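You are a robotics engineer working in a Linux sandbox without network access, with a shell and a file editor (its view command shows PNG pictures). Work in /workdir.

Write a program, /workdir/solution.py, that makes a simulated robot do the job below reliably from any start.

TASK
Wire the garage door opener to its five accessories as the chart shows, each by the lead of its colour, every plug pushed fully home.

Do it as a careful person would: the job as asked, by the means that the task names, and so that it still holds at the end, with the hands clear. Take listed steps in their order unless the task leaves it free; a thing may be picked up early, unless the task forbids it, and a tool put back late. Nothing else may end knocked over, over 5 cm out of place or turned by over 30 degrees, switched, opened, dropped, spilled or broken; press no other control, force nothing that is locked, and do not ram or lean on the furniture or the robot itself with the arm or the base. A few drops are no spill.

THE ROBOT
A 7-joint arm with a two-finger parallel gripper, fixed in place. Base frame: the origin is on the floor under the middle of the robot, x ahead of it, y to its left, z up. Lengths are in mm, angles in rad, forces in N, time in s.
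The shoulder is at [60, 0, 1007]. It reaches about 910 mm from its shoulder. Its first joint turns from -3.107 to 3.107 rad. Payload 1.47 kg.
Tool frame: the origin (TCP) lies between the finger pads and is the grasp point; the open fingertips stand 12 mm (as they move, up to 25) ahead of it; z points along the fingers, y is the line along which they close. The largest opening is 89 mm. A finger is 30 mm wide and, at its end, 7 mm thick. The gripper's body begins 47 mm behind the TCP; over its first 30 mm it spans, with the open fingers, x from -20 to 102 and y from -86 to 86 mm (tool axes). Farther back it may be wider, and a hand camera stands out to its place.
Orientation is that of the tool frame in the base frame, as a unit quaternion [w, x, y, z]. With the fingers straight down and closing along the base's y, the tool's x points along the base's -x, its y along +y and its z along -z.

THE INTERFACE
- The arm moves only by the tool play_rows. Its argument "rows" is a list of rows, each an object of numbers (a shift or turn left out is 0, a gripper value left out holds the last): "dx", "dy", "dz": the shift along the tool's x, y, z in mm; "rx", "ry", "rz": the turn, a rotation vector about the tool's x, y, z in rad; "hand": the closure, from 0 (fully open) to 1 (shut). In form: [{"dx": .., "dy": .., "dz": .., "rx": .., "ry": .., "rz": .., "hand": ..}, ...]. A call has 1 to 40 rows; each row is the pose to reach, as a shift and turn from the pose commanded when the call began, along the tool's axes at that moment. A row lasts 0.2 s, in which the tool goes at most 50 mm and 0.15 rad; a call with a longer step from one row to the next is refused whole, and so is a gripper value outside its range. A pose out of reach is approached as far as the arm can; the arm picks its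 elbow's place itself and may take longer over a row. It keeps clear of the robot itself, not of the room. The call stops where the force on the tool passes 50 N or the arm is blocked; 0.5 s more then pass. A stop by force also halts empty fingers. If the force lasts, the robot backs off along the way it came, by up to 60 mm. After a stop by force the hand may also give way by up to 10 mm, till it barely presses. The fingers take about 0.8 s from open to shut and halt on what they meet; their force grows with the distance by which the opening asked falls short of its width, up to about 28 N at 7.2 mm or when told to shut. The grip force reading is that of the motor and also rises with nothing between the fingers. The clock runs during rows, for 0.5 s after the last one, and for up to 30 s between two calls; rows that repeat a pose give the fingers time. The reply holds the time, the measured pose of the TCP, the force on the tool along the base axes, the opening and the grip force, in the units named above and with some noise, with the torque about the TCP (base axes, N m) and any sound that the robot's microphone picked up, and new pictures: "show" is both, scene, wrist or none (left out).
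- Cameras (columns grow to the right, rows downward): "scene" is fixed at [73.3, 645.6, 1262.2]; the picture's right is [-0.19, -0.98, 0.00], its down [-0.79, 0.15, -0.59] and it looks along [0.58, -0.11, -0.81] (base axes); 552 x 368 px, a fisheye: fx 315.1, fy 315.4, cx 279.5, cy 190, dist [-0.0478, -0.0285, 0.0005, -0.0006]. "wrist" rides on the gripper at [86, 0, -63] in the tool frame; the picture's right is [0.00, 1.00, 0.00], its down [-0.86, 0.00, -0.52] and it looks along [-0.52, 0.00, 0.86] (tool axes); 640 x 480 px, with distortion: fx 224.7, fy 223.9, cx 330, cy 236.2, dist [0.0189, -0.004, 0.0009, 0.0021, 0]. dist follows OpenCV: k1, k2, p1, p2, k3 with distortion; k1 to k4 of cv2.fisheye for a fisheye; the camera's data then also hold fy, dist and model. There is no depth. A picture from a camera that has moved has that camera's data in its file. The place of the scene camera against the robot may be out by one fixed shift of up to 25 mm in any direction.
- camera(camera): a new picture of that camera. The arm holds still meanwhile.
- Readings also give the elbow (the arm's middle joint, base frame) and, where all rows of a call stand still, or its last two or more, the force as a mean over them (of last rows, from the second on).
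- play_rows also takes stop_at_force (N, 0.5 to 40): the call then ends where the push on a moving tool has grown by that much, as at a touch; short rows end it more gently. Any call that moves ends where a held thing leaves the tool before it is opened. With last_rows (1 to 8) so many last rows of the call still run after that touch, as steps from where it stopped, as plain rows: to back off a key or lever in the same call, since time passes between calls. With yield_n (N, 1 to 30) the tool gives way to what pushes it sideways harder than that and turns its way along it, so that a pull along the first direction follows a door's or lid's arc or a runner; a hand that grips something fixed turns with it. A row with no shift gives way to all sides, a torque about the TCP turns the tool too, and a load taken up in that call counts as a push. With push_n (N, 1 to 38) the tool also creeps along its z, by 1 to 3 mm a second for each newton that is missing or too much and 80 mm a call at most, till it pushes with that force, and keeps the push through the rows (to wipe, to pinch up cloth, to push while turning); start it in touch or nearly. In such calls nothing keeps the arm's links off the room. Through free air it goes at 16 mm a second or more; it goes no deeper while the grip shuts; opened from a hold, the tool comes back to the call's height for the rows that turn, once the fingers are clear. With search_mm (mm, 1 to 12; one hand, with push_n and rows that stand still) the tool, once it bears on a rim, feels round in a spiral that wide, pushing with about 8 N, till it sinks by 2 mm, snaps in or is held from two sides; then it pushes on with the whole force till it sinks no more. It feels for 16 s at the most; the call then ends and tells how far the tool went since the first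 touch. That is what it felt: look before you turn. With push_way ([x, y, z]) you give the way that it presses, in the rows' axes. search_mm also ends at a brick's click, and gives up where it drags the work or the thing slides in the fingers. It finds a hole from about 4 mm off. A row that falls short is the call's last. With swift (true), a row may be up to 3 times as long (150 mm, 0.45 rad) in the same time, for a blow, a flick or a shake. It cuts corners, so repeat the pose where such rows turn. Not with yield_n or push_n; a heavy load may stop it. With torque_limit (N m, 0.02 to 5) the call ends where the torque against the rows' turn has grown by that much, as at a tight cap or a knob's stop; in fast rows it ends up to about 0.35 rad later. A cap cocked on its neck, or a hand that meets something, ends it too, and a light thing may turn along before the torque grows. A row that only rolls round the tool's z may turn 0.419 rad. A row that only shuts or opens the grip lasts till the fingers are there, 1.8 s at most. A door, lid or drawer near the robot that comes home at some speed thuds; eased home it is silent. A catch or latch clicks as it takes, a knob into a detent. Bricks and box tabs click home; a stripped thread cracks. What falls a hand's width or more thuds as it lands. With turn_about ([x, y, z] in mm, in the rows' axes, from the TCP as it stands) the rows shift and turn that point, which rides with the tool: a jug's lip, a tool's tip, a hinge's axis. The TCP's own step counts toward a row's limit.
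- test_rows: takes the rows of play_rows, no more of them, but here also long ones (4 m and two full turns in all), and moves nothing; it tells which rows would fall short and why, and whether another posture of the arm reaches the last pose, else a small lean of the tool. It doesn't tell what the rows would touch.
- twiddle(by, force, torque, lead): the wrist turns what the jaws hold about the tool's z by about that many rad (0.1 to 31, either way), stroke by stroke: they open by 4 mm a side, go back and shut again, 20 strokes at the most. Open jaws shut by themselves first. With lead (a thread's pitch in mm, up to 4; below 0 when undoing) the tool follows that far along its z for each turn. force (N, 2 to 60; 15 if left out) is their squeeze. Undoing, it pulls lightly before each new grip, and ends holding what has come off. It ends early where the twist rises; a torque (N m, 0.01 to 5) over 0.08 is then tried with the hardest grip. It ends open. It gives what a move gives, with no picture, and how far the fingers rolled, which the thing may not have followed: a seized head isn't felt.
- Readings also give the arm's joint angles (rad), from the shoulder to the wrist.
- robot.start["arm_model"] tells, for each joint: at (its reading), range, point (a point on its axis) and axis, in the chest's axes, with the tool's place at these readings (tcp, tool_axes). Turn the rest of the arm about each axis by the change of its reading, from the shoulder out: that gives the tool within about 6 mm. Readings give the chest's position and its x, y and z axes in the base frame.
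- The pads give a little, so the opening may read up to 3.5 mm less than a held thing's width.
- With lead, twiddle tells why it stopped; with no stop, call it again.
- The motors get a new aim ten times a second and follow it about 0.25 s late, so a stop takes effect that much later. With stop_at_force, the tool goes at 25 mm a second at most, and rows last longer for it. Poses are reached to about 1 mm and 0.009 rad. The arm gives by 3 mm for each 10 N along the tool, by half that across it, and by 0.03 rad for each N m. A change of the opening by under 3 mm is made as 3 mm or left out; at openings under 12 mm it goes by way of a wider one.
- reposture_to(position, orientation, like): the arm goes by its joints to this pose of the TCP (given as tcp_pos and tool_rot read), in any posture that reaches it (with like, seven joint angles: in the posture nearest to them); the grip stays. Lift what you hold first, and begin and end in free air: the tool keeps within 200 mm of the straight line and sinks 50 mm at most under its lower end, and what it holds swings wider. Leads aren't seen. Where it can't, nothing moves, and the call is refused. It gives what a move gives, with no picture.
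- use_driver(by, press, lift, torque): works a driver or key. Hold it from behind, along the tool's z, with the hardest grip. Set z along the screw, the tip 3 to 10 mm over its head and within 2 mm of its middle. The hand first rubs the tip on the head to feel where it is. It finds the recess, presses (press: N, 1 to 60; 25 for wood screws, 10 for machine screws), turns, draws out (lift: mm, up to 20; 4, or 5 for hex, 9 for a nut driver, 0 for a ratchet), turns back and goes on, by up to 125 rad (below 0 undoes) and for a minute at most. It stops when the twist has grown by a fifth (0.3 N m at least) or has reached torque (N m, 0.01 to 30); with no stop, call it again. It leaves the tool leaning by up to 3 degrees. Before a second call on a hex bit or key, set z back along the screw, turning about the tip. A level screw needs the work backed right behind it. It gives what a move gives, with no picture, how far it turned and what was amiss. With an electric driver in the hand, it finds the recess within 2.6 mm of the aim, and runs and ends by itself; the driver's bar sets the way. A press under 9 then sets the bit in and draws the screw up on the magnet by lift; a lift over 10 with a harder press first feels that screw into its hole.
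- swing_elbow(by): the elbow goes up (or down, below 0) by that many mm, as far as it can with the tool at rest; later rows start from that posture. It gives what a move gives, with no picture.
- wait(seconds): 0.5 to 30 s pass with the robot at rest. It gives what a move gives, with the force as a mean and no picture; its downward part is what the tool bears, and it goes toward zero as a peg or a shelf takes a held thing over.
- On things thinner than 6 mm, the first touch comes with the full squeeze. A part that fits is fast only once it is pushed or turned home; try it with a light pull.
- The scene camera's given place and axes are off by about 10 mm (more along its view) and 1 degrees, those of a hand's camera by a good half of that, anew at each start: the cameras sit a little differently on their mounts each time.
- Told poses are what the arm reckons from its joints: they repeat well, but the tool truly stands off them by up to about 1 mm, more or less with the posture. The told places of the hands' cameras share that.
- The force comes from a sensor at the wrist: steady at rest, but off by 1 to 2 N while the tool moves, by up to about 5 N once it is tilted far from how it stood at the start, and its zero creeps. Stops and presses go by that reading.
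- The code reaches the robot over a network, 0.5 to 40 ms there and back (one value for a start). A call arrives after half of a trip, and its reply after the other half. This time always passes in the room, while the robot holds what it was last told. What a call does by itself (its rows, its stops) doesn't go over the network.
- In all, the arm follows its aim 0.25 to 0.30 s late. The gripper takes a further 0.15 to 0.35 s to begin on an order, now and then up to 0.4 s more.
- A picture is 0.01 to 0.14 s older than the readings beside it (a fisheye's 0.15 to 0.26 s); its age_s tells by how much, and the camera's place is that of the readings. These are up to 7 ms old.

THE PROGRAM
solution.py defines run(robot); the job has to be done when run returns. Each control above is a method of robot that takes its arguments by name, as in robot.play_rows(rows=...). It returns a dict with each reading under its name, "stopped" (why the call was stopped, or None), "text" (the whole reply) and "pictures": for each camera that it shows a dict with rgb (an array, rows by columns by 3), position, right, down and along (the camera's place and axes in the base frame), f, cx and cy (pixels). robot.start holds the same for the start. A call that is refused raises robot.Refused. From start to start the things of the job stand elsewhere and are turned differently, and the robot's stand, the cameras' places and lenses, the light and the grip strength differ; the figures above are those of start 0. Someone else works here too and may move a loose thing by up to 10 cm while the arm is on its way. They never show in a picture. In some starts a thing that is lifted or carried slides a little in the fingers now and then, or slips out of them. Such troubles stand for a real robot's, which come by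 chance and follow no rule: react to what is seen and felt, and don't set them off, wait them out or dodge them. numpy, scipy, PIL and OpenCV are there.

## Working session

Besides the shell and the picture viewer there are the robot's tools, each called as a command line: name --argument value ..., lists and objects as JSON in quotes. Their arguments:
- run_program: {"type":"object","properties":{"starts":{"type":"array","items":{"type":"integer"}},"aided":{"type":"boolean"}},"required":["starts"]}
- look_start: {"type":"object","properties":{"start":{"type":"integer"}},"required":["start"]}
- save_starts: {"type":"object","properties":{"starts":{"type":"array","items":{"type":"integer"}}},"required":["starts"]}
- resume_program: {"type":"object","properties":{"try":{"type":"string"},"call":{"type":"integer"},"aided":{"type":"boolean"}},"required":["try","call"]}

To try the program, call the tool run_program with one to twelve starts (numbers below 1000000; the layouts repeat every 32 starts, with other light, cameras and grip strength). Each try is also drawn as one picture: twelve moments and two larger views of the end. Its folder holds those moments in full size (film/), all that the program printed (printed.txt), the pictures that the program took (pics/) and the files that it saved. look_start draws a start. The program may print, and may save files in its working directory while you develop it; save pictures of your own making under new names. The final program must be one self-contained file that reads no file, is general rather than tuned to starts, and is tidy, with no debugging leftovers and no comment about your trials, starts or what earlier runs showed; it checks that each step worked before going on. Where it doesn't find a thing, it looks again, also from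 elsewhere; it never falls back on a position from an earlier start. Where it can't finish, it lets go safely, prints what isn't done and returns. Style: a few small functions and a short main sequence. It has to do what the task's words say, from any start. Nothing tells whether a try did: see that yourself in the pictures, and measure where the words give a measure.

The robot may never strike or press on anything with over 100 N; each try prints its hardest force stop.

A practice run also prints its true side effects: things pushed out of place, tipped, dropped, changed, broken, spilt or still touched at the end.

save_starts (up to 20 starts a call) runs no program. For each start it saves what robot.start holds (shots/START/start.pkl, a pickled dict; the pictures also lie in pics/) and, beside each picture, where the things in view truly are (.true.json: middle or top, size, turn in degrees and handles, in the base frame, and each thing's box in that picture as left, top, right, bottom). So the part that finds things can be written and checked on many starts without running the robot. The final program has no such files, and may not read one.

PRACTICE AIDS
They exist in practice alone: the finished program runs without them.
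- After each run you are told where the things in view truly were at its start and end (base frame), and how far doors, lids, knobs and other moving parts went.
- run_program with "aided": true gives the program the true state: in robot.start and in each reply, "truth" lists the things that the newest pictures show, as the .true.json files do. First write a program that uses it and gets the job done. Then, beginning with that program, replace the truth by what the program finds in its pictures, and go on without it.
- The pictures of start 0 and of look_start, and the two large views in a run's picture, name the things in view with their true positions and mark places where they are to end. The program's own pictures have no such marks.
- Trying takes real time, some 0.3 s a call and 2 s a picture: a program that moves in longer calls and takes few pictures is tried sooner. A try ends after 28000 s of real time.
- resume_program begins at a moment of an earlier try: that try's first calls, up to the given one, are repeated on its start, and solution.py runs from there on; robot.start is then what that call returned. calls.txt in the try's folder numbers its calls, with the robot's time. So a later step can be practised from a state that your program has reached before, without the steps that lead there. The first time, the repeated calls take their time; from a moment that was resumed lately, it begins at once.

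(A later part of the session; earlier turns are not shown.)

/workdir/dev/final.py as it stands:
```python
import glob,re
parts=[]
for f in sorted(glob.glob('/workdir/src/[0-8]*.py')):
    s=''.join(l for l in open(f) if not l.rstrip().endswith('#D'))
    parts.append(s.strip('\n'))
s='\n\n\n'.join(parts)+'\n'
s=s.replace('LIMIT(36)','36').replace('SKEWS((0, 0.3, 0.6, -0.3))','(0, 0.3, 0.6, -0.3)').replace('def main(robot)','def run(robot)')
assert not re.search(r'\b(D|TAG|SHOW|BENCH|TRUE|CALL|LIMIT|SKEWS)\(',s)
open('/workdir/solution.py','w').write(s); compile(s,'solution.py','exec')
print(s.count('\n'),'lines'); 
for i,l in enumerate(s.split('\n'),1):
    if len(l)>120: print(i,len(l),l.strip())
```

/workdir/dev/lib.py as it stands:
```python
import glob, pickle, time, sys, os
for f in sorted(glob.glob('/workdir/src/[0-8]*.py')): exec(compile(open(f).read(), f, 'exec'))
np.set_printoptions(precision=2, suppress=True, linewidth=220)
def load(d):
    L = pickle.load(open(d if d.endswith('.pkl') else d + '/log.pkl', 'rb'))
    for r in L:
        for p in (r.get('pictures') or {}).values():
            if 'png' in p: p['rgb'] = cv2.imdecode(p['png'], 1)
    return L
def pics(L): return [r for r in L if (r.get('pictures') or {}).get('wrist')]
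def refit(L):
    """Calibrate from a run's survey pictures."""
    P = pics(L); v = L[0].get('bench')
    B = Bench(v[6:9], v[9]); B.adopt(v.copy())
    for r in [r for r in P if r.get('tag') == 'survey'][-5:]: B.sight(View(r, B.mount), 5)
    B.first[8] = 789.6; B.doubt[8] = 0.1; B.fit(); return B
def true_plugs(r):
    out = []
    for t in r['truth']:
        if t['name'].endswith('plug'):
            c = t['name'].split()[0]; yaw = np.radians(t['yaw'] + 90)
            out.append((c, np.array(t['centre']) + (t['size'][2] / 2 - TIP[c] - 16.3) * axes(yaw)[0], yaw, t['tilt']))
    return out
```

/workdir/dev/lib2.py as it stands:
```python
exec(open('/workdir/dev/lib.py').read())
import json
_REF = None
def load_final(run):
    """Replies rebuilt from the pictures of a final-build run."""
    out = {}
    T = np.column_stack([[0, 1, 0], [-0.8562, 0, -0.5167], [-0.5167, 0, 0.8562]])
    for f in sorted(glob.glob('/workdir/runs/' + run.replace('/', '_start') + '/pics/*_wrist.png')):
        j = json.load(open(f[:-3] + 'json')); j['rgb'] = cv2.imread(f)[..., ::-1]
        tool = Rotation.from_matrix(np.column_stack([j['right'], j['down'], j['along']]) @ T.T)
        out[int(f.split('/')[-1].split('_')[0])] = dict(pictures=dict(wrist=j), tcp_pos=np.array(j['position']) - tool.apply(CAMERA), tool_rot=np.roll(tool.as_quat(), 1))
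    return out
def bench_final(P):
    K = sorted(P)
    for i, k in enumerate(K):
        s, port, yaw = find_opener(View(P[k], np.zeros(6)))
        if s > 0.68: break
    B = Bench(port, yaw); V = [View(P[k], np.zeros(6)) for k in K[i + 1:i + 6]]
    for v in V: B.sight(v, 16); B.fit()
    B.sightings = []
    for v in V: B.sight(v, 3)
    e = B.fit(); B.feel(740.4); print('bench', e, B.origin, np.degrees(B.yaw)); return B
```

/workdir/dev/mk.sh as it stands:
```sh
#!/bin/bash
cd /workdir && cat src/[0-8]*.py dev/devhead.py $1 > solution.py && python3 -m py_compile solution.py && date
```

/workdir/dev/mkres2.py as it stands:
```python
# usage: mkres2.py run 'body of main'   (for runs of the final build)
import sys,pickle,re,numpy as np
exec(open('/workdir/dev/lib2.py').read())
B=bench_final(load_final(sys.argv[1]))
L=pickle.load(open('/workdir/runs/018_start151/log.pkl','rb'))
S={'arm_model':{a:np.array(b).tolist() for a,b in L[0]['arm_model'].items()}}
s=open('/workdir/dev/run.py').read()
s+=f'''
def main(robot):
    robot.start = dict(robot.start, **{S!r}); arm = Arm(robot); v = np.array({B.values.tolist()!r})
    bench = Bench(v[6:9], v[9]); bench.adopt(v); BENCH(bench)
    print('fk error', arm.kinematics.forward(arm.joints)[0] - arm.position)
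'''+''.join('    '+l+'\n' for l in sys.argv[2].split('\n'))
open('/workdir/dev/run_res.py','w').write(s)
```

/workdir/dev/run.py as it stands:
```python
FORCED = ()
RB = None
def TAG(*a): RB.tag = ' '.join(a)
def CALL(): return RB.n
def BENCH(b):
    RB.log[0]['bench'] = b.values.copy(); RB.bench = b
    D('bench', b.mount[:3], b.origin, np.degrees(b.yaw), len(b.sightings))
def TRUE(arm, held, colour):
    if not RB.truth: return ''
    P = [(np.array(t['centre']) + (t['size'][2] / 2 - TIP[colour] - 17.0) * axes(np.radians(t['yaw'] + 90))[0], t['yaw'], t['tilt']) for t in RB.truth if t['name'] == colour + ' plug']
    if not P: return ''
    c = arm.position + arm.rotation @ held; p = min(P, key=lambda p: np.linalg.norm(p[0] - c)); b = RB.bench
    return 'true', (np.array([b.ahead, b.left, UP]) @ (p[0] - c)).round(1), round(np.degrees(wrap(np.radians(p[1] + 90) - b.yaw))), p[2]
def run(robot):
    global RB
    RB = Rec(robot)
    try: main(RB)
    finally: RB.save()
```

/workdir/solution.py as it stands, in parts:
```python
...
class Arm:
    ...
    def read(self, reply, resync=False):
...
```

```bash
cd /workdir && cut -c1-150 runs/029_start416/dbg.txt | head -30; tail -2 runs/028_start416/calls.txt; python3 dev/mkres2.py 026/416 'filled = {n: HOME for n in SOCKETS}; filled["port 5"] = LOOSE
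check(arm, bench, "port 5", filled)
for _ in range(3):
    for name in ORDER: fill(arm, bench, name, filled)
    popped, arm.sounds = "pop" in arm.sounds, []
    for name in sorted(SOCKETS, key=SOCKETS.get): check(arm, bench, name, filled, popped)
    if all(filled.get(name) == HOME for name in SOCKETS): break
print(filled)' && bash dev/mk.sh dev/run_res.py
```

```text
bench [-2.42  2.21 -1.24] [582.48 250.76 790.4 ] -0.02 0
== green beam receiver call 12 [(array([  57., -288.]), -32, 0.93)]
  park at [  90. -338.]
  way 0.26 0.00 [-0.49  0.43  0.69  1.88  2.52 -0.81  1.1 ]
  weak close view [0.49] 0.49
  clutter 220.00 entry -40.00 0.00 8.00 score 0.93
  touched 740.66 0.26
  width 15.10 27.70
  laid [  84.64 -315.03   24.7 ] 15.10 stopped in row 6: the force on the tool changed by as much as was asked; the commanded pose now lies on the row
  snag [ 102.78 -313.19   63.6 ] [ 4.3  1.7 -1. ] stopped in row 2: the force on the tool changed by
== green beam receiver call 35 [(array([  63., -306.]), -20, 0.65)]
  park at [ 110. -328.]
  way 0.26 0.00 [-0.66  0.4   0.77  1.93  2.58 -0.75  0.76]
  clutter 268.00 entry -70.00 -0.00 12.00 score 0.76
  touched 740.60 0.21
  width 0.00 23.20
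== green beam receiver call 52 [(array([  39., -329.]), -27, 0.69)]
== green beam receiver call 54 [(array([  39., -329.]), -27, 0.67)]
== green port 5 call 56 [(array([  39., -329.]), -27, 0.68)]
  way 0.26 0.00 [-0.12  0.01 -0.02  2.43 -0.18  0.47 -2.65]
  clutter 52.00 entry 10.00 0.00 12.00 score 0.92
  touched 743.15 2.75
  width 15.10 27.70
  hole [ 0.   -0.63  1.16] w 15.10 F [ 0.4  -0.52  0.28] ('true', array([-2.6,  0.4,  0.6]), -1, 86)
  rise 2.45
  push 10.5:-0,0,-0 7.6:4,-0,-2 no snap
  push  no snap
  note 93 {'heard': 'snap'}
  push 5.4:6,0,-2 3.9:7,0,-2 3.8:12,0,-3 3.8:12,0,-3 3.8:15,1,-3 3.8:14,0,-1 3.8:20,1,-2 3.8:24,1,-4 3.8:23,1,-2 3.8:26,0,-2 3.7:31,1,-3 3.7:31,1,-3 3
  push -6.1:28,0,1 -6.3:33,1,-0 -6.6:36,1,-2 SNAP
691 1372.6 s play_rows
692 1378.5 s play_rows
bench 0.05696641385100065 [582.48 250.76 790.4 ] -0.019559278737973102
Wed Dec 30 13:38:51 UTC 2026
```

resume_program --try "028_start416" --call 692 --aided true

```text
start 416: the program ran to its end; ended at 2539 s after 627 calls; force stops 0; side effects: none; picture: runs/030_start416/film.png
truly, at the start (base frame, mm): yellow lead middle [393.0, 542.0, 743.0]; yellow plug middle [500.0, 525.0, 747.0], turned -85.0 degrees; yellow plug middle [495.0, 577.0, 747.0], turned -85.0 degrees; blue lead middle [404.0, 201.0, 743.0]; blue plug middle [510.0, 215.0, 747.0], turned -96.0 degrees; blue plug middle [504.0, 163.0, 747.0], turned -97.0 degrees; white lead middle [368.0, 283.0, 744.0]; white plug middle [466.0, 327.0, 747.0], turned -51.0 degrees; white plug middle [434.0, 367.0, 747.0], turned -51.0 degrees; red lead middle [361.0, 22.0, 744.0]; red plug middle [427.0, 101.0, 747.0], turned -55.0 degrees; red plug middle [465.0, 60.0, 747.0], turned -56.0 degrees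; green lead middle [323.0, -5.0, 743.0]; green plug middle [436.0, -21.0, 748.0], turned -109.0 degrees; green plug middle [404.0, -67.0, 747.0], turned -112.0 degrees
truly, at the end (base frame, mm): yellow lead middle [477.0, 446.0, 765.0]; yellow plug middle [572.0, 340.0, 790.0], turned -90.0 degrees; yellow plug middle [572.0, 550.0, 790.0], turned -90.0 degrees; blue lead middle [496.0, 199.0, 770.0]; blue plug middle [571.0, 295.0, 790.0], turned -89.0 degrees; blue plug middle [571.0, 60.0, 790.0], turned -91.0 degrees; white lead middle [476.0, 351.0, 763.0]; white plug middle [571.0, 250.0, 790.0], turned -91.0 degrees; white plug middle [571.0, 450.0, 790.0], turned -89.0 degrees; red lead middle [537.0, 102.0, 794.0]; red plug middle [569.0, 205.0, 790.0], turned -91.0 degrees; red plug middle [569.0, -36.0, 790.0], turned -93.0 degrees; green lead middle [512.0, 24.0, 765.0]; green plug middle [553.0, 132.0, 765.0], turned -90.0 degrees; green plug middle [572.0, -128.0, 790.0], turned -91.0 degrees; wiring chart middle [889.0, 623.0, 873.0], turned -85.0 degrees
fk error [0.56 0.31 0.39]
{'port 1': 'home', 'port 2': 'home', 'port 3': 'home', 'port 4': 'home', 'beam sender': 'home', 'wall control': 'home', 'entry keypad': 'home', 'backup battery': 'home', 'beam receiver': 'home'}
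```

```bash
cd /workdir && python3 dev/sum.py 'runs/030_start416' | cut -c1-190 | head -44; CROP=140,120,500,440 python3 dev/sheet.py 0.75 6 030/416:1-240
```

```text
##### runs/030_start416
green beam receiver #108  40,-94,47,0.54 | park at [ 150. -338.] | way 0.40 -0.00 | weak close view [0.48] 0.11 | cl844 e-80,0:20 s0.54 | touch 2.47 | w 3.10
green beam receiver #131  11,-109,-144,0.61 | park at [ 110. -328.] | way None None
green beam receiver #139  12,-109,-147,0.6
green beam receiver #143  9,-101,-134,0.8 | park at [ 100. -336.] | way None None
green beam receiver #151  13,-110,-146,0.59 | park at [ 110. -328.] | way None None
green beam receiver #159  13,-110,-148,0.61 | park at [ 110. -328.] | way None None
green beam receiver #167  12,-110,-144,0.62
green beam receiver #171  7,-101,-134,0.85 | park at [ 100. -330.] | way None None
green port 5 #179  12,-110,-146,0.58 | way None None
green port 5 #187  13,-110,-145,0.59 | way None None
green port 5 #195  12,-110,-145,0.61
green port 5 #199  8,-101,-135,0.83 | way None None
green port 5 #201  8,-101,-134,0.83 | way None None
green port 5 #203  8,-101,-135,0.83
green port 5 #211  8,-100,-134,0.83 | way None None
green port 5 #219  8,-101,-136,0.83 | way None None
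green port 5 #227  9,-102,-135,0.79
green port 5 #237  8,-101,-134,0.84 | way None None
green port 5 #247  8,-101,-134,0.81 | way None None
green port 5 #257  8,-101,-134,0.83 | beam receiver 0.72 -2.91 -0.45 | port 5 -0.61 3.85 2.83 | port 2 1.00 -2.91 -0.83 | port 1 0.95 -3.86 -0.4 | beam sender 0.76 -5.06 -0.12
green beam receiver #289  12,-110,-143,0.65 | park at [ 110. -328.] | way None None
green beam receiver #297  13,-109,-145,0.61 | park at [ 110. -329.] | way None None
green beam receiver #305  12,-110,-144,0.6
green beam receiver #309  9,-102,-134,0.8 | park at [ 100. -330.] | way None None
green beam receiver #317  12,-110,-143,0.6 | park at [ 110. -328.] | way None None
green beam receiver #325  12,-110,-143,0.62 | park at [ 110. -328.] | way None None
green beam receiver #333  13,-110,-146,0.63
green beam receiver #337  8,-102,-135,0.84 | park at [ 100. -336.] | way None None
green port 5 #345  11,-110,-142,0.58 | way None None
green port 5 #367  8,-101,-134,0.84 | way None None
green port 5 #375  12,-110,-143,0.63
green port 5 #379  9,-101,-135,0.81 | way None None
green port 5 #381  9,-101,-134,0.79 | way None None
green port 5 #383  9,-101,-134,0.8
green port 5 #391  8,-100,-134,0.82 | way None None
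green port 5 #399  9,-102,-134,0.8 | way None None
green port 5 #407  9,-101,-134,0.83
green port 5 #417  9,-101,-135,0.84 | way None None
green port 5 #427  9,-102,-136,0.77 | way None None
green port 5 #437  8,-101,-135,0.8 | beam receiver 0.69 -3.14 0.09 | port 5 -0.60 1.97 -1.15 | port 2 1.00 -3. -0.66 | port 1 0.94 -3.17 -0.18 | beam sender 0.84 -4.45 -0.13
green beam receiver #469  12,-109,-146,0.61 | park at [ 110. -328.] | way None None
green beam receiver #477  14,-110,-147,0.59 | park at [ 110. -328.] | way None None
green beam receiver #485  13,-110,-147,0.6
```

View /workdir/view/a.png

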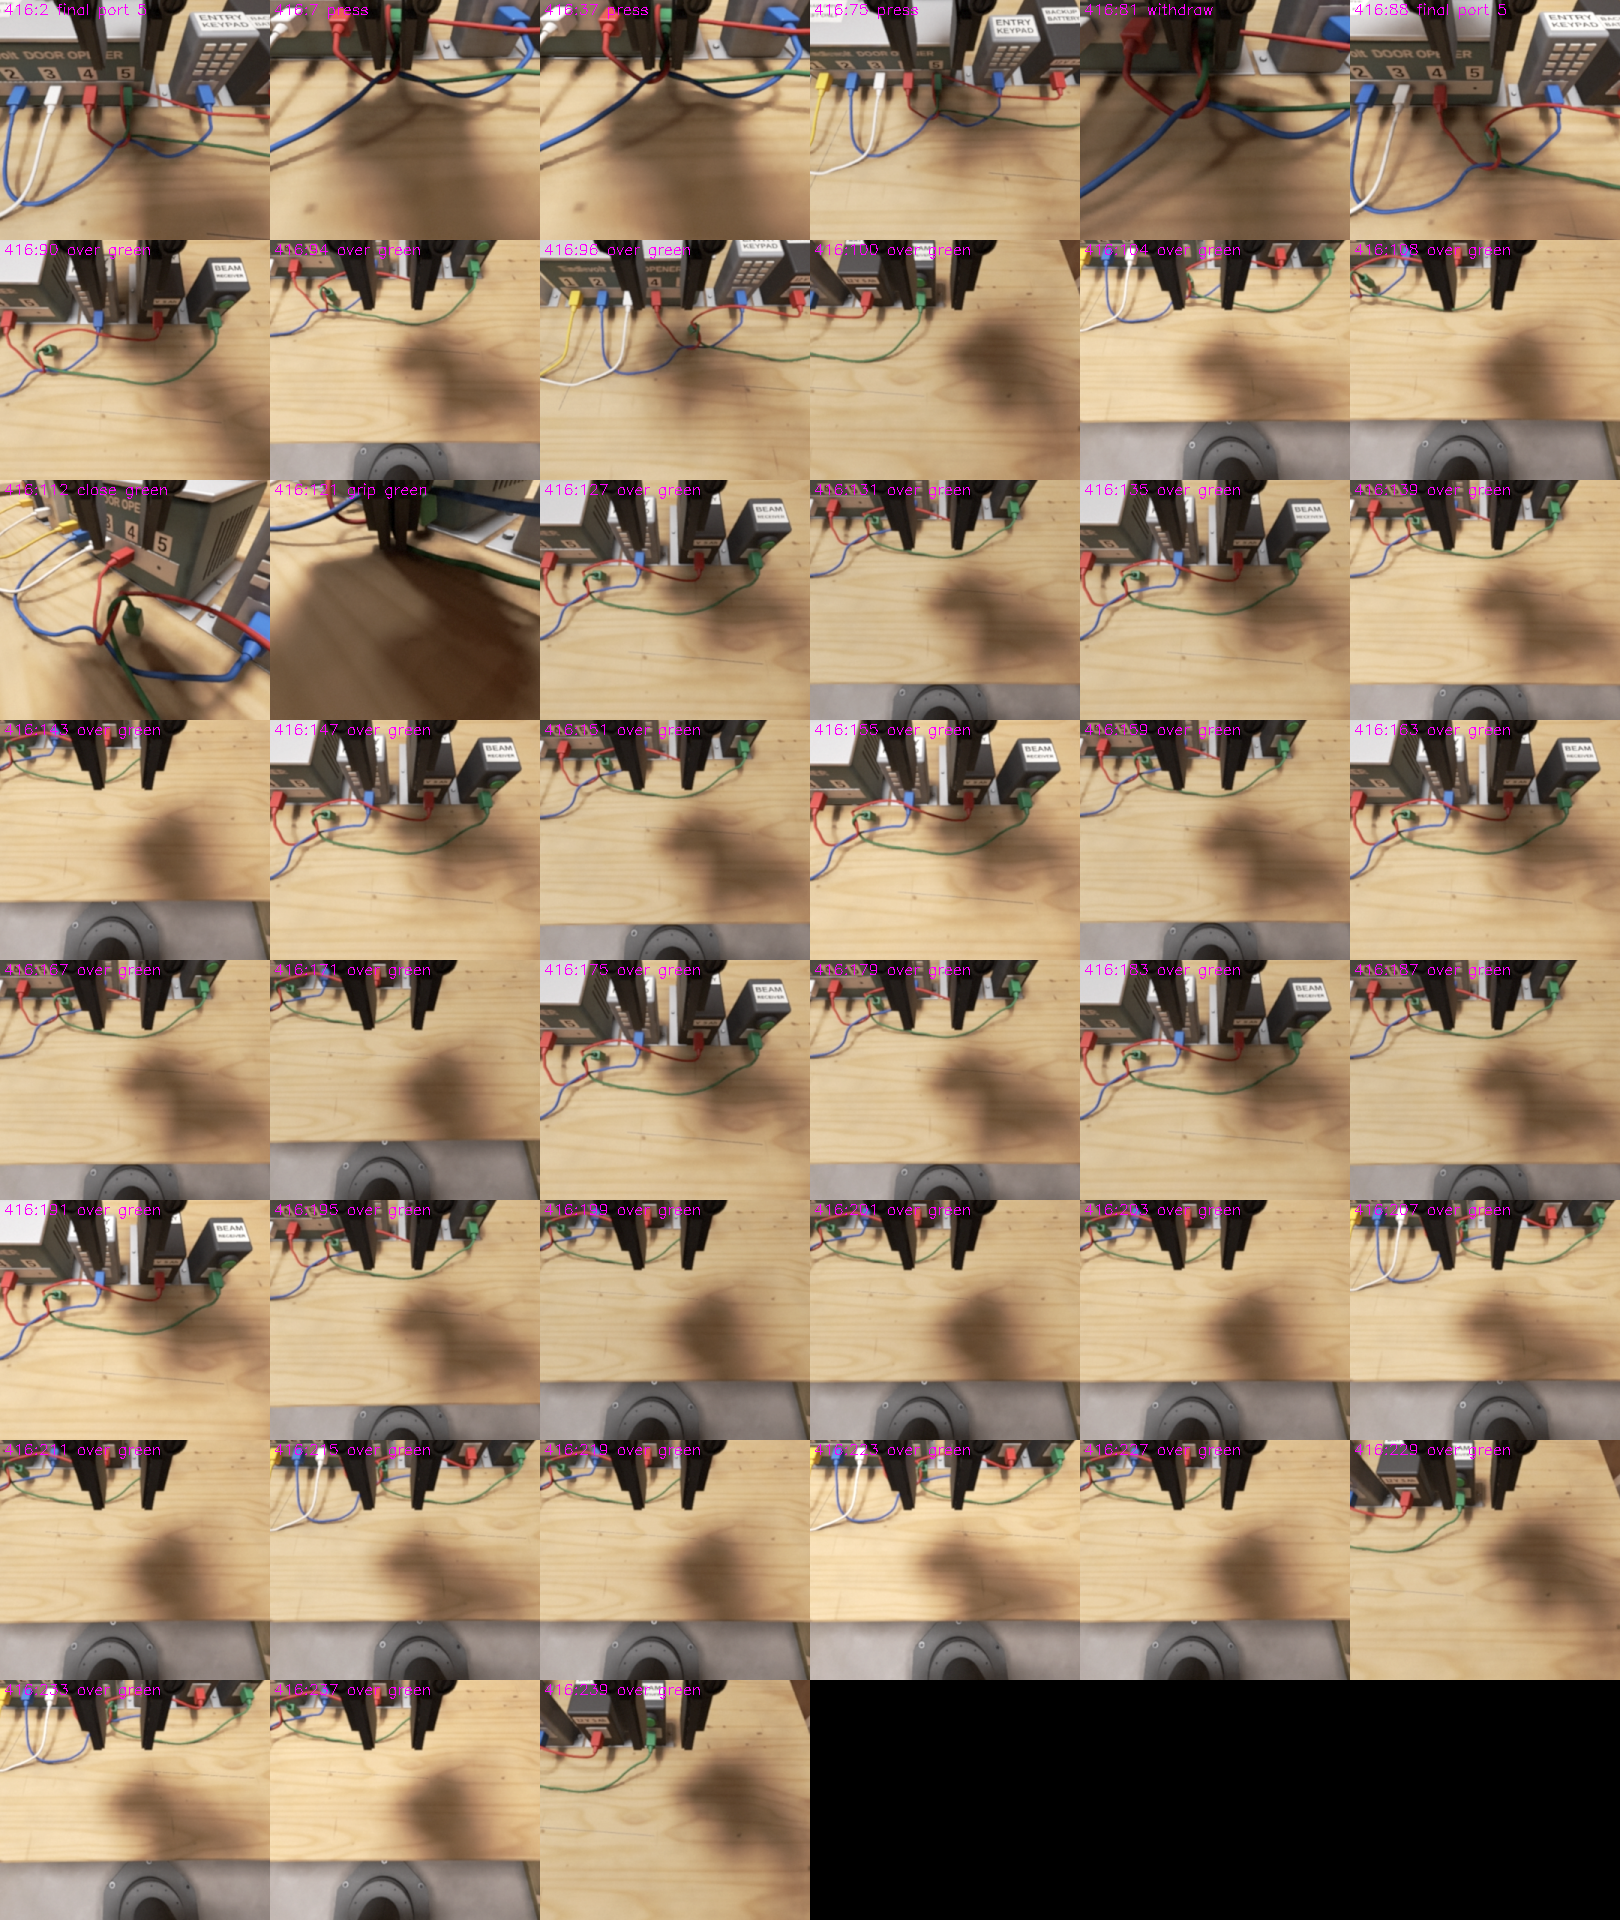

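```bash
cd /workdir && python3 dev/final.py && cp solution.py dev/final_v3.py && rm -rf src_v16 && cp -r src src_v16 && md5sum solution.py && diff dev/final_v2.py solution.py | head -120; python3 - <<'E'
# unused local names
import ast
t=ast.parse(open('/workdir/solution.py').read())
for f in ast.walk(t):
    if isinstance(f,ast.FunctionDef):
        st={n.id for n in ast.walk(f) if isinstance(n,ast.Name) and isinstance(n.ctx,ast.Store)}|{a.arg for a in f.args.args}
        ld={n.id for n in ast.walk(f) if isinstance(n,ast.Name) and isinstance(n.ctx,ast.Load)}
        if st-ld-{'_','self'}: print(f.name,st-ld-{'_','self'})
E
```

```text
1143 lines
cc8523b3837d7311ffa7c4600750c36c  solution.py
39,41c39,41
< HUES = {  # log(red / green) and log(blue / green), less those of the wood
<     "wood": (0.02, 0.0), "yellow": (-0.03, -0.52), "blue": (-0.5, 0.78), "white": (-0.18, 0.3),
<     "red": (0.65, 0.3), "green": (-0.65, 0.0),
---
> HUES = {  # log(red / green) and log(blue / green), less those of the wood; red turns pink in glare
>     "wood": [(0.02, 0.0)], "yellow": [(-0.03, -0.52)], "blue": [(-0.5, 0.78)], "white": [(-0.18, 0.3)],
>     "red": [(0.65, 0.3), (0.35, 0.38)], "green": [(-0.65, 0.0)],
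409c409,410
<     distance = np.array([np.linalg.norm(hue - np.float32(value), axis=-1) for value in HUES.values()])
---
>     distance = np.array([np.linalg.norm(hue - np.float32(known)[:, None, None], axis=-1).min(0)
>                          for known in HUES.values()])
687c688,691
<     """Draw a plug that is hard to grip into the open by its cable. Tells whether the fingers got the cable."""
---
>     """Draw a plug that is hard to grip into the open by its cable. Tells whether the fingers got the cable.
> 
>     The cable is turned toward the devices meanwhile, so that the plug doesn't swing out over the bench's edge.
>     """
689a694
>         swing = np.clip(wrap(bench.yaw - spot.yaw), -np.pi / 2, np.pi / 2)
691c696
<             grip = Grip(bench, spot, 0.0, skew, behind=0)
---
>             grip, heading = Grip(bench, spot, 0.0, skew, behind=0), wrap(spot.yaw + skew + swing / 2 - bench.yaw)
693,695c698,700
<                 awkward = 4 * abs(index - 7) + 30 * abs(np.sin(skew)) + 20 * abs(wrap(spot.yaw + skew - bench.yaw))
<                 options.append((grip.clutter(sights, 24) + awkward, grip))
<     for _, grip in sorted(options, key=lambda option: option[0])[:24:3]:
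---
>                 awkward = 4 * abs(index - 7) + 30 * abs(np.sin(skew)) + 20 * (abs(heading) + abs(swing) / 2)
>                 options.append((grip.clutter(sights, 24) + awkward, grip, attitude(spot.yaw + skew + swing)))
>     for _, grip, turned in sorted(options, key=lambda option: option[0])[:24:3]:
699,700c704,705
<         poses = [(position + 20 * UP, rotation), (bench.point(back, place, height + 20), attitude(bench.yaw)),
<                  (bench.point(back + 55, place, height + 6), attitude(bench.yaw))]
---
>         poses = [(position + 20 * UP, rotation), (bench.point(back, place, height + 20), turned),
>                  (bench.point(back + 55, place, height + 6), turned)]
792,793c797,801
< def press(arm, bench, socket):
<     """Push a plug that sits in its socket home from behind, with the fingers round its sleeve. Returns its state."""
---
> def press(arm, bench, socket, state):
>     """Push a plug that sits in its socket home from behind, with the fingers round its sleeve. Returns its new state.
> 
>     A loose plug has to snap. One that has snapped before only has to stand firm, with no gap.
>     """
801,802c809,810
<     firm, gap = mating.push[0] > 20, mating.gap
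<     return HOME if mating.finish() or firm and gap < 0.3 else LOOSE
---
>     firm = mating.push[0] > 20 and mating.gap < 0.3
>     return HOME if mating.finish() or firm and state == HOME else LOOSE
853c861
<     state = press(arm, bench, socket)
---
>     state = press(arm, bench, socket, LOOSE)
949,950c957,958
<     """For each of two neighbouring leads: its plugs, first the one next to the other lead; and how far from that
<     plug it passes under the other lead."""
---
>     """For each of two leads, the left one first: its plugs, first the one next to the other lead; and how far from
>     that plug it passes under the other lead."""
952,959c960,968
<     sight = look_down(arm, bench, 120, place)
<     seen = [find_plugs(*sight, colour, bench, bench.point(150, place, 0), 260)[:2] for colour in colours]
<     leads = [sorted([plug for plug in plugs if plug.score > 0.5], key=lambda plug: side * plug.centre @ bench.left)
<              for plugs, side in zip(seen, (1, -1))]
<     if min(map(len, leads)) < 2:
<         return leads, (np.inf, np.inf)
<     lines = [centre_line(*sight, lead[0]) for lead in leads]
<     return leads, (covered(sight[0], *lines), covered(sight[0], *lines[::-1]))
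---
>     for back, aside in ((120, 0), (140, 70), (140, -70)):
>         sight = look_down(arm, bench, back, place + aside)
>         seen = [find_plugs(*sight, colour, bench, bench.point(150, place, 0), 260)[:2] for colour in colours]
>         leads = [sorted([plug for plug in plugs if plug.score > 0.5], key=lambda plug: side * plug.centre @ bench.left)
>                  for plugs, side in zip(seen, (1, -1))]
>         if min(map(len, leads)) == 2:
>             lines = [centre_line(*sight, lead[0]) for lead in leads]
>             return leads, (covered(sight[0], *lines), covered(sight[0], *lines[::-1]))
>     return leads, (np.inf, np.inf)
1076c1085
< def secure(arm, bench, name):
---
> def secure(arm, bench, name, state):
1083c1092
<             state = press(arm, bench, bench.sockets[name])
---
>             pressed = press(arm, bench, bench.sockets[name], state)
1085c1094
<             if state == HOME:
---
>             if pressed == HOME:
1095c1104
<         filled[name] = secure(arm, bench, name)
---
>         filled[name] = secure(arm, bench, name, filled.get(name))
1103,1104c1112,1114
<     for neighbours in zip(LANES, list(LANES)[1:]):
<         unhook(arm, bench, neighbours)
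---
>     colours = list(LANES)
>     for pair in [*zip(colours, colours[1:]), *zip(colours, colours[2:])]:
>         unhook(arm, bench, pair)
```

run_program --starts '[428,429,430,431,432,433,434,435,436,437,438,439]'

```text
start 428: the program ran to its end; ended at 1055 s after 525 calls; force stops 0; side effects: none; picture: runs/031_start428/film.png
truly, at the start (base frame, mm): yellow lead middle [94.0, 511.0, 744.0]; yellow plug middle [173.0, 585.0, 747.0], turned -33.0 degrees; blue lead middle [321.0, 275.0, 743.0]; blue plug middle [357.0, 376.0, 747.0], turned -34.0 degrees; blue plug middle [400.0, 347.0, 747.0], turned -34.0 degrees; white lead middle [136.0, 429.0, 743.0]; white plug middle [237.0, 482.0, 747.0], turned -50.0 degrees; white plug middle [194.0, 505.0, 748.0], turned -57.0 degrees; red lead middle [329.0, 204.0, 744.0]; red plug middle [399.0, 283.0, 748.0], turned -57.0 degrees; red plug middle [430.0, 238.0, 747.0], turned -57.0 degrees; green lead middle [435.0, 114.0, 743.0]; green plug middle [500.0, 200.0, 747.0], turned -51.0 degrees; green plug middle [533.0, 160.0, 747.0], turned -51.0 degrees
truly, at the end (base frame, mm): yellow lead middle [164.0, 511.0, 765.0]; yellow plug middle [305.0, 503.0, 790.0], turned -45.0 degrees; yellow plug middle [157.0, 652.0, 790.0], turned -44.0 degrees; blue lead middle [357.0, 325.0, 762.0]; blue plug middle [337.0, 471.0, 790.0], turned -44.0 degrees; white lead middle [231.0, 443.0, 763.0]; white plug middle [369.0, 439.0, 790.0], turned -45.0 degrees; white plug middle [227.0, 581.0, 790.0], turned -44.0 degrees; red plug middle [399.0, 406.0, 790.0], turned -45.0 degrees; green plug middle [636.0, 173.0, 790.0], turned -45.0 degrees; wiring chart middle [401.0,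 807.0, 873.0], turned -27.0 degrees
All ten plugs are home.

start 429: the program ran to its end; ended at 879 s after 469 calls; force stops 0; side effects: none; picture: runs/031_start429/film.png
truly, at the start (base frame, mm): yellow lead middle [393.0, 465.0, 743.0]; yellow plug middle [501.0, 454.0, 747.0], turned -84.0 degrees; yellow plug middle [494.0, 506.0, 747.0], turned -82.0 degrees; blue lead middle [395.0, 244.0, 743.0]; blue plug middle [496.0, 278.0, 747.0], turned -84.0 degrees; blue plug middle [501.0, 227.0, 747.0], turned -85.0 degrees; white lead middle [389.0, 420.0, 745.0]; white plug middle [468.0, 349.0, 747.0], turned -116.0 degrees; white plug middle [495.0, 393.0, 748.0], turned -118.0 degrees; red lead middle [422.0, 127.0, 743.0]; red plug middle [526.0, 110.0, 747.0], turned -113.0 degrees; red plug middle [505.0, 63.0, 747.0], turned -114.0 degrees; green lead middle [374.0, -184.0, 743.0]; green plug middle [442.0, -101.0, 747.0], turned -53.0 degrees; green plug middle [473.0, -143.0, 747.0], turned -54.0 degrees
truly, at the end (base frame, mm): yellow lead middle [477.0, 396.0, 765.0]; yellow plug middle [572.0, 290.0, 790.0], turned -90.0 degrees; yellow plug middle [572.0, 500.0, 790.0], turned -89.0 degrees; blue lead middle [482.0, 128.0, 762.0]; blue plug middle [571.0, 245.0, 790.0], turned -89.0 degrees; blue plug middle [571.0, 10.0, 790.0], turned -90.0 degrees; white lead middle [476.0, 300.0, 763.0]; white plug middle [571.0, 200.0, 790.0], turned -90.0 degrees; white plug middle [571.0, 400.0, 790.0], turned -89.0 degrees; red lead middle [484.0, 34.0, 761.0]; red plug middle [570.0, 155.0, 790.0], turned -90.0 degrees; red plug middle [570.0, -87.0, 790.0], turned -90.0 degrees; green lead middle [494.0, -34.0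, 772.0]; green plug middle [572.0, 110.0, 790.0], turned -90.0 degrees; wiring chart middle [942.0, 543.0, 873.0], turned -76.0 degrees
All ten plugs are home.

start 430: the program ran to its end; ended at 959 s after 495 calls; force stops 0; side effects: none; picture: runs/031_start430/film.png
truly, at the start (base frame, mm): yellow lead middle [-4.0, 476.0, 741.0]; yellow plug middle [73.0, 552.0, 748.0], turned -32.0 degrees; yellow plug middle [28.0, 578.0, 747.0], turned -32.0 degrees; blue lead middle [210.0, 354.0, 743.0]; blue plug middle [265.0, 446.0, 747.0], turned -45.0 degrees; blue plug middle [302.0, 409.0, 747.0], turned -45.0 degrees; white lead middle [99.0, 551.0, 743.0]; white plug middle [206.0, 551.0, 747.0], turned -76.0 degrees; white plug middle [193.0, 601.0, 747.0], turned -76.0 degrees; red lead middle [310.0, 267.0, 743.0]; red plug middle [329.0, 371.0, 747.0], turned -24.0 degrees; red plug middle [376.0, 350.0, 747.0], turned -24.0 degrees; green lead middle [431.0, 235.0, 743.0]; green plug middle [472.0, 335.0, 747.0], turned -36.0 degrees; green plug middle [514.0, 304.0, 747.0], turned -36.0 degrees
truly, at the end (base frame, mm): yellow lead middle [161.0, 584.0, 765.0]; yellow plug middle [305.0, 574.0, 789.0], turned -45.0 degrees; yellow plug middle [157.0, 722.0, 790.0], turned -44.0 degrees; blue lead middle [357.0, 396.0, 761.0]; blue plug middle [337.0, 542.0, 790.0], turned -44.0 degrees; blue plug middle [503.0, 376.0, 790.0], turned -46.0 degrees; white lead middle [229.0, 516.0, 762.0]; white plug middle [368.0, 510.0, 790.0], turned -45.0 degrees; white plug middle [227.0, 652.0, 790.0], turned -44.0 degrees; red lead middle [424.0, 332.0, 761.0]; red plug middle [399.0, 477.0, 790.0], turned -45.0 degrees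; red plug middle [570.0, 306.0, 790.0], turned -46.0 degrees; green lead middle [479.0, 290.0, 771.0]; green plug middle [432.0, 447.0, 790.0], turned -45.0 degrees; green plug middle [636.0, 244.0, 790.0], turned -46.0 degrees; wiring chart middle [227.0, 984.0, 873.0], turned -24.0 degrees
All ten plugs are home.

start 431: the program ran to its end; ended at 1557 s after 766 calls; force stops 0; side effects: none; picture: runs/031_start431/film.png
truly, at the start (base frame, mm): yellow lead middle [18.0, 561.0, 743.0]; yellow plug middle [124.0, 578.0, 747.0], turned -67.0 degrees; yellow plug middle [104.0, 626.0, 747.0], turned -67.0 degrees; blue lead middle [200.0, 369.0, 744.0]; blue plug middle [278.0, 455.0, 748.0], turned -50.0 degrees; blue plug middle [288.0, 408.0, 747.0], turned -48.0 degrees; white lead middle [264.0, 413.0, 744.0]; white plug middle [308.0, 509.0, 747.0], turned -7.0 degrees; white plug middle [255.0, 521.0, 747.0], turned -12.0 degrees; red lead middle [342.0, 342.0, 745.0]; red plug middle [352.0, 447.0, 747.0], turned -19.0 degrees; red plug middle [400.0, 430.0, 747.0], turned -21.0 degrees; green lead middle [518.0, 171.0, 743.0]; green plug middle [569.0, 266.0, 747.0], turned -42.0 degrees; green plug middle [607.0, 231.0, 747.0], turned -42.0 degrees
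truly, at the end (base frame, mm): yellow lead middle [164.0, 582.0, 764.0]; yellow plug middle [305.0, 574.0, 790.0], turned -45.0 degrees; yellow plug middle [157.0, 722.0, 790.0], turned -45.0 degrees; blue lead middle [357.0, 396.0, 762.0]; blue plug middle [337.0, 542.0, 790.0], turned -44.0 degrees; blue plug middle [503.0, 376.0, 790.0], turned -45.0 degrees; white lead middle [234.0, 510.0, 762.0]; white plug middle [368.0, 510.0, 790.0], turned -45.0 degrees; white plug middle [227.0, 652.0, 790.0], turned -44.0 degrees; red lead middle [420.0, 340.0, 761.0]; red plug middle [399.0, 477.0, 790.0], turned -45.0 degrees; red plug middle [570.0, 307.0, 790.0], turned -47.0 degrees; green lead middle [479.0, 290.0, 770.0]; green plug middle [433.0, 447.0, 790.0], turned -45.0 degrees; green plug middle [636.0, 244.0, 790.0], turned -46.0 degrees
All ten plugs are home.

start 432: the program ran to its end; ended at 1202 s after 603 calls; force stops 0; side effects: none; picture: runs/031_start432/film.png
truly, at the start (base frame, mm): yellow lead middle [72.0, 519.0, 743.0]; yellow plug middle [140.0, 603.0, 748.0], turned -26.0 degrees; yellow plug middle [93.0, 625.0, 747.0], turned -25.0 degrees; blue lead middle [181.0, 334.0, 744.0]; blue plug middle [261.0, 409.0, 747.0], turned -60.0 degrees; blue plug middle [282.0, 362.0, 747.0], turned -61.0 degrees; white lead middle [144.0, 459.0, 744.0]; white plug middle [249.0, 489.0, 747.0], turned -59.0 degrees; white plug middle [219.0, 532.0, 747.0], turned -62.0 degrees; red lead middle [237.0, 250.0, 743.0]; red plug middle [323.0, 310.0, 747.0], turned -70.0 degrees; red plug middle [342.0, 261.0, 747.0], turned -70.0 degrees; green lead middle [328.0, 141.0, 743.0]; green plug middle [392.0, 228.0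, 747.0], turned -50.0 degrees; green plug middle [425.0, 188.0, 747.0], turned -50.0 degrees
truly, at the end (base frame, mm): yellow lead middle [128.0, 547.0, 765.0]; yellow plug middle [270.0, 539.0, 790.0], turned -45.0 degrees; yellow plug middle [121.0, 687.0, 790.0], turned -44.0 degrees; blue lead middle [321.0, 361.0, 762.0]; blue plug middle [301.0, 507.0, 790.0], turned -44.0 degrees; blue plug middle [468.0, 341.0, 790.0], turned -45.0 degrees; white lead middle [195.0, 479.0, 763.0]; white plug middle [333.0, 475.0, 790.0], turned -46.0 degrees; white plug middle [192.0, 616.0, 790.0], turned -44.0 degrees; red lead middle [389.0, 296.0, 761.0]; red plug middle [364.0, 442.0, 790.0], turned -45.0 degrees; red plug middle [535.0, 271.0, 790.0], turned -46.0 degrees; green lead middle [443.0, 254.0, 771.0]; green plug middle [397.0, 412.0, 790.0], turned -45.0 degrees; green plug middle [601.0, 208.0, 790.0], turned -46.0 degrees; wiring chart middle [407.0, 921.0, 873.0], turned -46.0 degrees
All ten plugs are home.

start 433: the program ran to its end; ended at 1057 s after 539 calls; force stops 0; side effects: none; picture: runs/031_start433/film.png
truly, at the start (base frame, mm): yellow lead middle [422.0, 538.0, 743.0]; yellow plug middle [526.0, 511.0, 747.0], turned -90.0 degrees; yellow plug middle [527.0, 563.0, 747.0], turned -90.0 degrees; blue lead middle [430.0, 287.0, 743.0]; blue plug middle [540.0, 280.0, 747.0], turned -115.0 degrees; blue plug middle [519.0, 233.0, 747.0], turned -115.0 degrees; white lead middle [374.0, 368.0, 742.0]; white plug middle [448.0, 291.0, 747.0], turned -122.0 degrees; white plug middle [476.0, 335.0, 747.0], turned -122.0 degrees; red lead middle [480.0, 130.0, 743.0]; red plug middle [579.0, 170.0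, 747.0], turned -82.0 degrees; red plug middle [585.0, 118.0, 747.0], turned -83.0 degrees; green lead middle [426.0, -72.0, 743.0]; green plug middle [529.0, -103.0, 747.0], turned -121.0 degrees; green plug middle [503.0, -148.0, 747.0], turned -121.0 degrees
truly, at the end (base frame, mm): yellow lead middle [527.0, 397.0, 765.0]; yellow plug middle [622.0, 290.0, 790.0], turned -90.0 degrees; yellow plug middle [622.0, 500.0, 790.0], turned -90.0 degrees; blue lead middle [532.0, 125.0, 762.0]; blue plug middle [621.0, 245.0, 790.0], turned -90.0 degrees; blue plug middle [621.0, 10.0, 790.0], turned -91.0 degrees; white lead middle [526.0, 303.0, 762.0]; white plug middle [621.0, 200.0, 790.0], turned -90.0 degrees; white plug middle [621.0, 400.0, 790.0], turned -89.0 degrees; red lead middle [534.0, 34.0, 761.0]; red plug middle [620.0, 155.0, 790.0], turned -90.0 degrees; red plug middle [620.0, -87.0, 790.0], turned -90.0 degrees; green lead middle [544.0, -34.0, 771.0]; green plug middle [622.0, -178.0, 790.0], turned -91.0 degrees; wiring chart middle [908.0, 446.0, 873.0], turned -69.0 degrees
All ten plugs are home.

start 434: the program ran to its end; ended at 1021 s after 526 calls; force stops 0; side effects: none; picture: runs/031_start434/film.png
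truly, at the start (base frame, mm): yellow lead middle [4.0, 611.0, 743.0]; yellow plug middle [112.0, 614.0, 747.0], turned -75.0 degrees; yellow plug middle [98.0, 664.0, 747.0], turned -75.0 degrees; blue lead middle [259.0, 345.0, 743.0]; blue plug middle [307.0, 441.0, 747.0], turned -36.0 degrees; blue plug middle [344.0, 408.0, 747.0], turned -41.0 degrees; white lead middle [140.0, 389.0, 743.0]; white plug middle [219.0, 464.0, 747.0], turned -36.0 degrees; white plug middle [173.0, 490.0, 747.0], turned -27.0 degrees; red lead middle [333.0, 234.0, 743.0]; red plug middle [343.0, 340.0, 747.0], turned -19.0 degrees; red plug middle [392.0, 321.0, 747.0], turned -20.0 degrees; green lead middle [422.0, 195.0, 744.0]; green plug middle [479.0, 286.0, 747.0], turned -45.0 degrees; green plug middle [515.0, 248.0, 747.0], turned -47.0 degrees
truly, at the end (base frame, mm): yellow lead middle [163.0, 511.0, 765.0]; yellow plug middle [305.0, 503.0, 790.0], turned -45.0 degrees; yellow plug middle [157.0, 652.0, 790.0], turned -45.0 degrees; blue lead middle [356.0, 325.0, 762.0]; blue plug middle [337.0, 471.0, 790.0], turned -45.0 degrees; blue plug middle [503.0, 305.0, 790.0], turned -46.0 degrees; white lead middle [231.0, 443.0, 763.0]; white plug middle [369.0, 440.0, 790.0], turned -46.0 degrees; white plug middle [227.0, 581.0, 790.0], turned -44.0 degrees; red lead middle [423.0, 262.0, 760.0]; red plug middle [399.0, 406.0, 790.0], turned -45.0 degrees; red plug middle [569.0, 236.0, 790.0], turned -47.0 degrees; green lead middle [479.0, 219.0, 771.0]; green plug middle [433.0, 376.0, 790.0], turned -45.0 degrees; green plug middle [636.0, 173.0, 790.0], turned -46.0 degrees; wiring chart middle [378.0, 950.0, 873.0], turned -65.0 degrees
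All ten plugs are home.

start 435: the program ran to its end; ended at 893 s after 470 calls; force stops 0; side effects: none; picture: runs/031_start435/film.png
truly, at the start (base frame, mm): yellow lead middle [48.0, 539.0, 743.0]; yellow plug middle [128.0, 612.0, 747.0], turned -31.0 degrees; yellow plug middle [84.0, 640.0, 747.0], turned -33.0 degrees; blue lead middle [298.0, 360.0, 743.0]; blue plug middle [351.0, 453.0, 747.0], turned -44.0 degrees; blue plug middle [389.0, 417.0, 747.0], turned -44.0 degrees; white lead middle [126.0, 491.0, 744.0]; white plug middle [233.0, 514.0, 747.0], turned -61.0 degrees; white plug middle [206.0, 560.0, 747.0], turned -65.0 degrees; red lead middle [271.0, 274.0, 744.0]; red plug middle [330.0, 362.0, 747.0], turned -48.0 degrees; red plug middle [365.0, 323.0, 747.0], turned -49.0 degrees; green lead middle [494.0, 188.0, 743.0]; green plug middle [580.0, 253.0, 747.0], turned -67.0 degrees; green plug middle [600.0, 205.0, 747.0], turned -67.0 degrees
truly, at the end (base frame, mm): yellow lead middle [163.0, 582.0, 765.0]; yellow plug middle [305.0, 574.0, 790.0], turned -45.0 degrees; yellow plug middle [157.0, 723.0, 790.0], turned -45.0 degrees; blue lead middle [357.0, 396.0, 762.0]; blue plug middle [337.0, 542.0, 790.0], turned -44.0 degrees; blue plug middle [503.0, 376.0, 790.0], turned -45.0 degrees; white lead middle [230.0, 514.0, 762.0]; white plug middle [368.0, 510.0, 790.0], turned -45.0 degrees; white plug middle [227.0, 652.0, 790.0], turned -44.0 degrees; red lead middle [424.0, 331.0, 761.0]; red plug middle [399.0, 477.0, 790.0], turned -45.0 degrees; red plug middle [570.0, 306.0, 790.0], turned -46.0 degrees; green lead middle [479.0, 290.0, 772.0]; green plug middle [433.0, 447.0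, 790.0], turned -45.0 degrees; green plug middle [636.0, 244.0, 790.0], turned -46.0 degrees; wiring chart middle [305.0, 1065.0, 873.0], turned -41.0 degrees
All ten plugs are home.

start 436: the program ran to its end; ended at 882 s after 468 calls; force stops 0; side effects: none; picture: runs/031_start436/film.png
truly, at the start (base frame, mm): yellow lead middle [359.0, 453.0, 743.0]; yellow plug middle [465.0, 469.0, 747.0], turned -68.0 degrees; yellow plug middle [446.0, 517.0, 747.0], turned -68.0 degrees; blue lead middle [387.0, 269.0, 744.0]; blue plug middle [490.0, 314.0, 747.0], turned -81.0 degrees; blue plug middle [499.0, 263.0, 747.0], turned -81.0 degrees; white lead middle [305.0, 371.0, 743.0]; white plug middle [405.0, 329.0, 747.0], turned -99.0 degrees; white plug middle [412.0, 380.0, 748.0], turned -99.0 degrees; red lead middle [370.0, 188.0, 743.0]; red plug middle [476.0, 191.0, 747.0], turned -102.0 degrees; red plug middle [464.0, 140.0, 747.0], turned -103.0 degrees; green lead middle [332.0, 51.0, 743.0]; green plug middle [432.0, 13.0, 747.0], turned -125.0 degrees; green plug middle [402.0, -30.0, 747.0], turned -125.0 degrees
truly, at the end (base frame, mm): yellow lead middle [478.0, 446.0, 764.0]; yellow plug middle [572.0, 340.0, 790.0], turned -90.0 degrees; yellow plug middle [572.0, 550.0, 790.0], turned -90.0 degrees; blue lead middle [479.0, 178.0, 762.0]; blue plug middle [571.0, 295.0, 790.0], turned -89.0 degrees; blue plug middle [571.0, 60.0, 790.0], turned -90.0 degrees; white lead middle [477.0, 351.0, 763.0]; white plug middle [572.0, 250.0, 790.0], turned -90.0 degrees; white plug middle [571.0, 449.0, 790.0], turned -88.0 degrees; red lead middle [484.0, 84.0, 762.0]; red plug middle [570.0, 205.0, 790.0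], turned -90.0 degrees; red plug middle [570.0, -37.0, 790.0], turned -91.0 degrees; green lead middle [493.0, 16.0, 772.0]; green plug middle [572.0, 160.0, 790.0], turned -90.0 degrees; green plug middle [572.0, -128.0, 790.0], turned -90.0 degrees; wiring chart middle [908.0, 674.0, 873.0], turned -85.0 degrees
All ten plugs are home.

start 437: the program ran to its end; ended at 915 s after 467 calls; force stops 0; side effects: none; picture: runs/031_start437/film.png
truly, at the start (base frame, mm): yellow lead middle [16.0, 560.0, 743.0]; yellow plug middle [106.0, 619.0, 747.0], turned -43.0 degrees; yellow plug middle [68.0, 654.0, 747.0], turned -43.0 degrees; blue lead middle [250.0, 314.0, 743.0]; blue plug middle [287.0, 415.0, 747.0], turned -34.0 degrees; blue plug middle [330.0, 386.0, 747.0], turned -34.0 degrees; white lead middle [135.0, 499.0, 743.0]; white plug middle [241.0, 514.0, 747.0], turned -68.0 degrees; white plug middle [222.0, 562.0, 747.0], turned -68.0 degrees; red lead middle [398.0, 263.0, 743.0]; red plug middle [401.0, 369.0, 747.0], turned -16.0 degrees; red plug middle [451.0, 355.0, 747.0], turned -15.0 degrees; green lead middle [457.0, 194.0, 744.0]; green plug middle [472.0, 302.0, 748.0], turned -20.0 degrees; green plug middle [521.0, 280.0, 747.0], turned -24.0 degrees
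truly, at the end (base frame, mm): yellow lead middle [163.0, 582.0, 765.0]; yellow plug middle [305.0, 574.0, 790.0], turned -45.0 degrees; yellow plug middle [157.0, 723.0, 790.0], turned -45.0 degrees; blue lead middle [357.0, 396.0, 762.0]; blue plug middle [337.0, 542.0, 790.0], turned -45.0 degrees; blue plug middle [503.0, 376.0, 790.0], turned -45.0 degrees; white lead middle [230.0, 514.0, 763.0]; white plug middle [369.0, 510.0, 790.0], turned -45.0 degrees; white plug middle [227.0, 652.0, 790.0], turned -45.0 degrees; red lead middle [424.0, 331.0, 761.0]; red plug middle [399.0, 477.0, 790.0], turned -45.0 degrees; red plug middle [570.0, 306.0, 790.0], turned -46.0 degrees; green lead middle [479.0, 290.0, 771.0]; green plug middle [433.0, 447.0, 790.0], turned -45.0 degrees; green plug middle [636.0, 243.0, 790.0], turned -46.0 degrees; wiring chart middle [351.0, 1016.0, 873.0], turned -25.0 degrees
All ten plugs are home.

start 438: the program ran to its end; ended at 934 s after 508 calls; force stops 0; side effects: none; picture: runs/031_start438/film.png
truly, at the start (base frame, mm): yellow lead middle [-1.0, 619.0, 743.0]; yellow plug middle [106.0, 605.0, 747.0], turned -84.0 degrees; yellow plug middle [100.0, 656.0, 747.0], turned -84.0 degrees; blue lead middle [188.0, 428.0, 744.0]; blue plug middle [287.0, 469.0, 747.0], turned -82.0 degrees; blue plug middle [295.0, 417.0, 747.0], turned -82.0 degrees; white lead middle [129.0, 477.0, 743.0]; white plug middle [202.0, 555.0, 747.0], turned -29.0 degrees; white plug middle [157.0, 580.0, 747.0], turned -29.0 degrees; red lead middle [336.0, 207.0, 743.0]; red plug middle [403.0, 288.0, 747.0], turned -54.0 degrees; red plug middle [433.0, 246.0, 747.0], turned -54.0 degrees; green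 lead middle [424.0, 118.0, 743.0]; green plug middle [507.0, 186.0, 747.0], turned -64.0 degrees; green plug middle [530.0, 139.0, 747.0], turned -64.0 degrees
truly, at the end (base frame, mm): yellow lead middle [128.0, 546.0, 765.0]; yellow plug middle [270.0, 539.0, 790.0], turned -45.0 degrees; yellow plug middle [122.0, 687.0, 790.0], turned -45.0 degrees; blue lead middle [322.0, 360.0, 762.0]; blue plug middle [302.0, 507.0, 790.0], turned -44.0 degrees; blue plug middle [468.0, 341.0, 790.0], turned -45.0 degrees; white lead middle [195.0, 479.0, 762.0]; white plug middle [333.0, 475.0, 790.0], turned -45.0 degrees; white plug middle [192.0, 616.0, 790.0], turned -44.0 degrees; red lead middle [389.0, 296.0, 761.0]; red plug middle [364.0, 442.0, 790.0], turned -45.0 degrees; red plug middle [535.0, 271.0, 790.0], turned -46.0 degrees; green lead middle [444.0, 254.0, 771.0]; green plug middle [397.0, 411.0, 790.0], turned -45.0 degrees; green plug middle [601.0, 208.0, 790.0], turned -45.0 degrees; wiring chart middle [283.0, 956.0, 873.0], turned -48.0 degrees
All ten plugs are home.

start 439: the program ran to its end; ended at 915 s after 498 calls; force stops 0; side effects: none; picture: runs/031_start439/film.png
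truly, at the start (base frame, mm): yellow lead middle [97.0, 497.0, 744.0]; yellow plug middle [179.0, 572.0, 747.0], turned -25.0 degrees; yellow plug middle [132.0, 595.0, 747.0], turned -25.0 degrees; blue lead middle [225.0, 319.0, 743.0]; blue plug middle [307.0, 388.0, 747.0], turned -64.0 degrees; blue plug middle [330.0, 341.0, 747.0], turned -64.0 degrees; white lead middle [81.0, 392.0, 743.0]; white plug middle [183.0, 423.0, 747.0], turned -59.0 degrees; white plug middle [157.0, 467.0, 747.0], turned -59.0 degrees; red lead middle [347.0, 171.0, 743.0]; red plug middle [350.0, 277.0, 747.0], turned -16.0 degrees; red plug middle [400.0, 262.0, 747.0], turned -16.0 degrees; green lead middle [410.0, 46.0, 742.0]; green plug middle [430.0, 152.0, 747.0], turned -25.0 degrees; green plug middle [477.0, 131.0, 747.0], turned -25.0 degrees
truly, at the end (base frame, mm): yellow lead middle [160.0, 515.0, 764.0]; yellow plug middle [305.0, 503.0, 790.0], turned -45.0 degrees; yellow plug middle [157.0, 652.0, 790.0], turned -44.0 degrees; blue lead middle [357.0, 325.0, 762.0]; blue plug middle [337.0, 471.0, 790.0], turned -44.0 degrees; white lead middle [230.0, 443.0, 763.0]; white plug middle [368.0, 440.0, 790.0], turned -45.0 degrees; white plug middle [227.0, 581.0, 790.0], turned -44.0 degrees
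All ten plugs are home.
```

```bash
cd /workdir && cat dev/last.py | head -30; python3 dev/last.py 031_start428 031_start429 031_start433 031_start439 026_start418 026_start421 026_start423
```

```text
import sys, glob, cv2, numpy as np
rows=[]
for d in sys.argv[1:]:
    fs=sorted(glob.glob(f'runs/{d}/pics/*_wrist.png'), key=lambda f:int(f.split('/')[-1].split('_')[0]))[-10:]
    ims=[cv2.resize(cv2.imread(f)[160:300,260:400],None,fx=2,fy=2,interpolation=cv2.INTER_CUBIC) for f in fs]
    for im,f in zip(ims,fs): cv2.putText(im,d[-3:]+':'+f.split('/')[-1][:3],(4,16),0,0.5,(0,0,255),1)
    rows+= [np.hstack(ims[:5]),np.hstack(ims[5:])]
cv2.imwrite('dev/last.png',np.vstack(rows))
```

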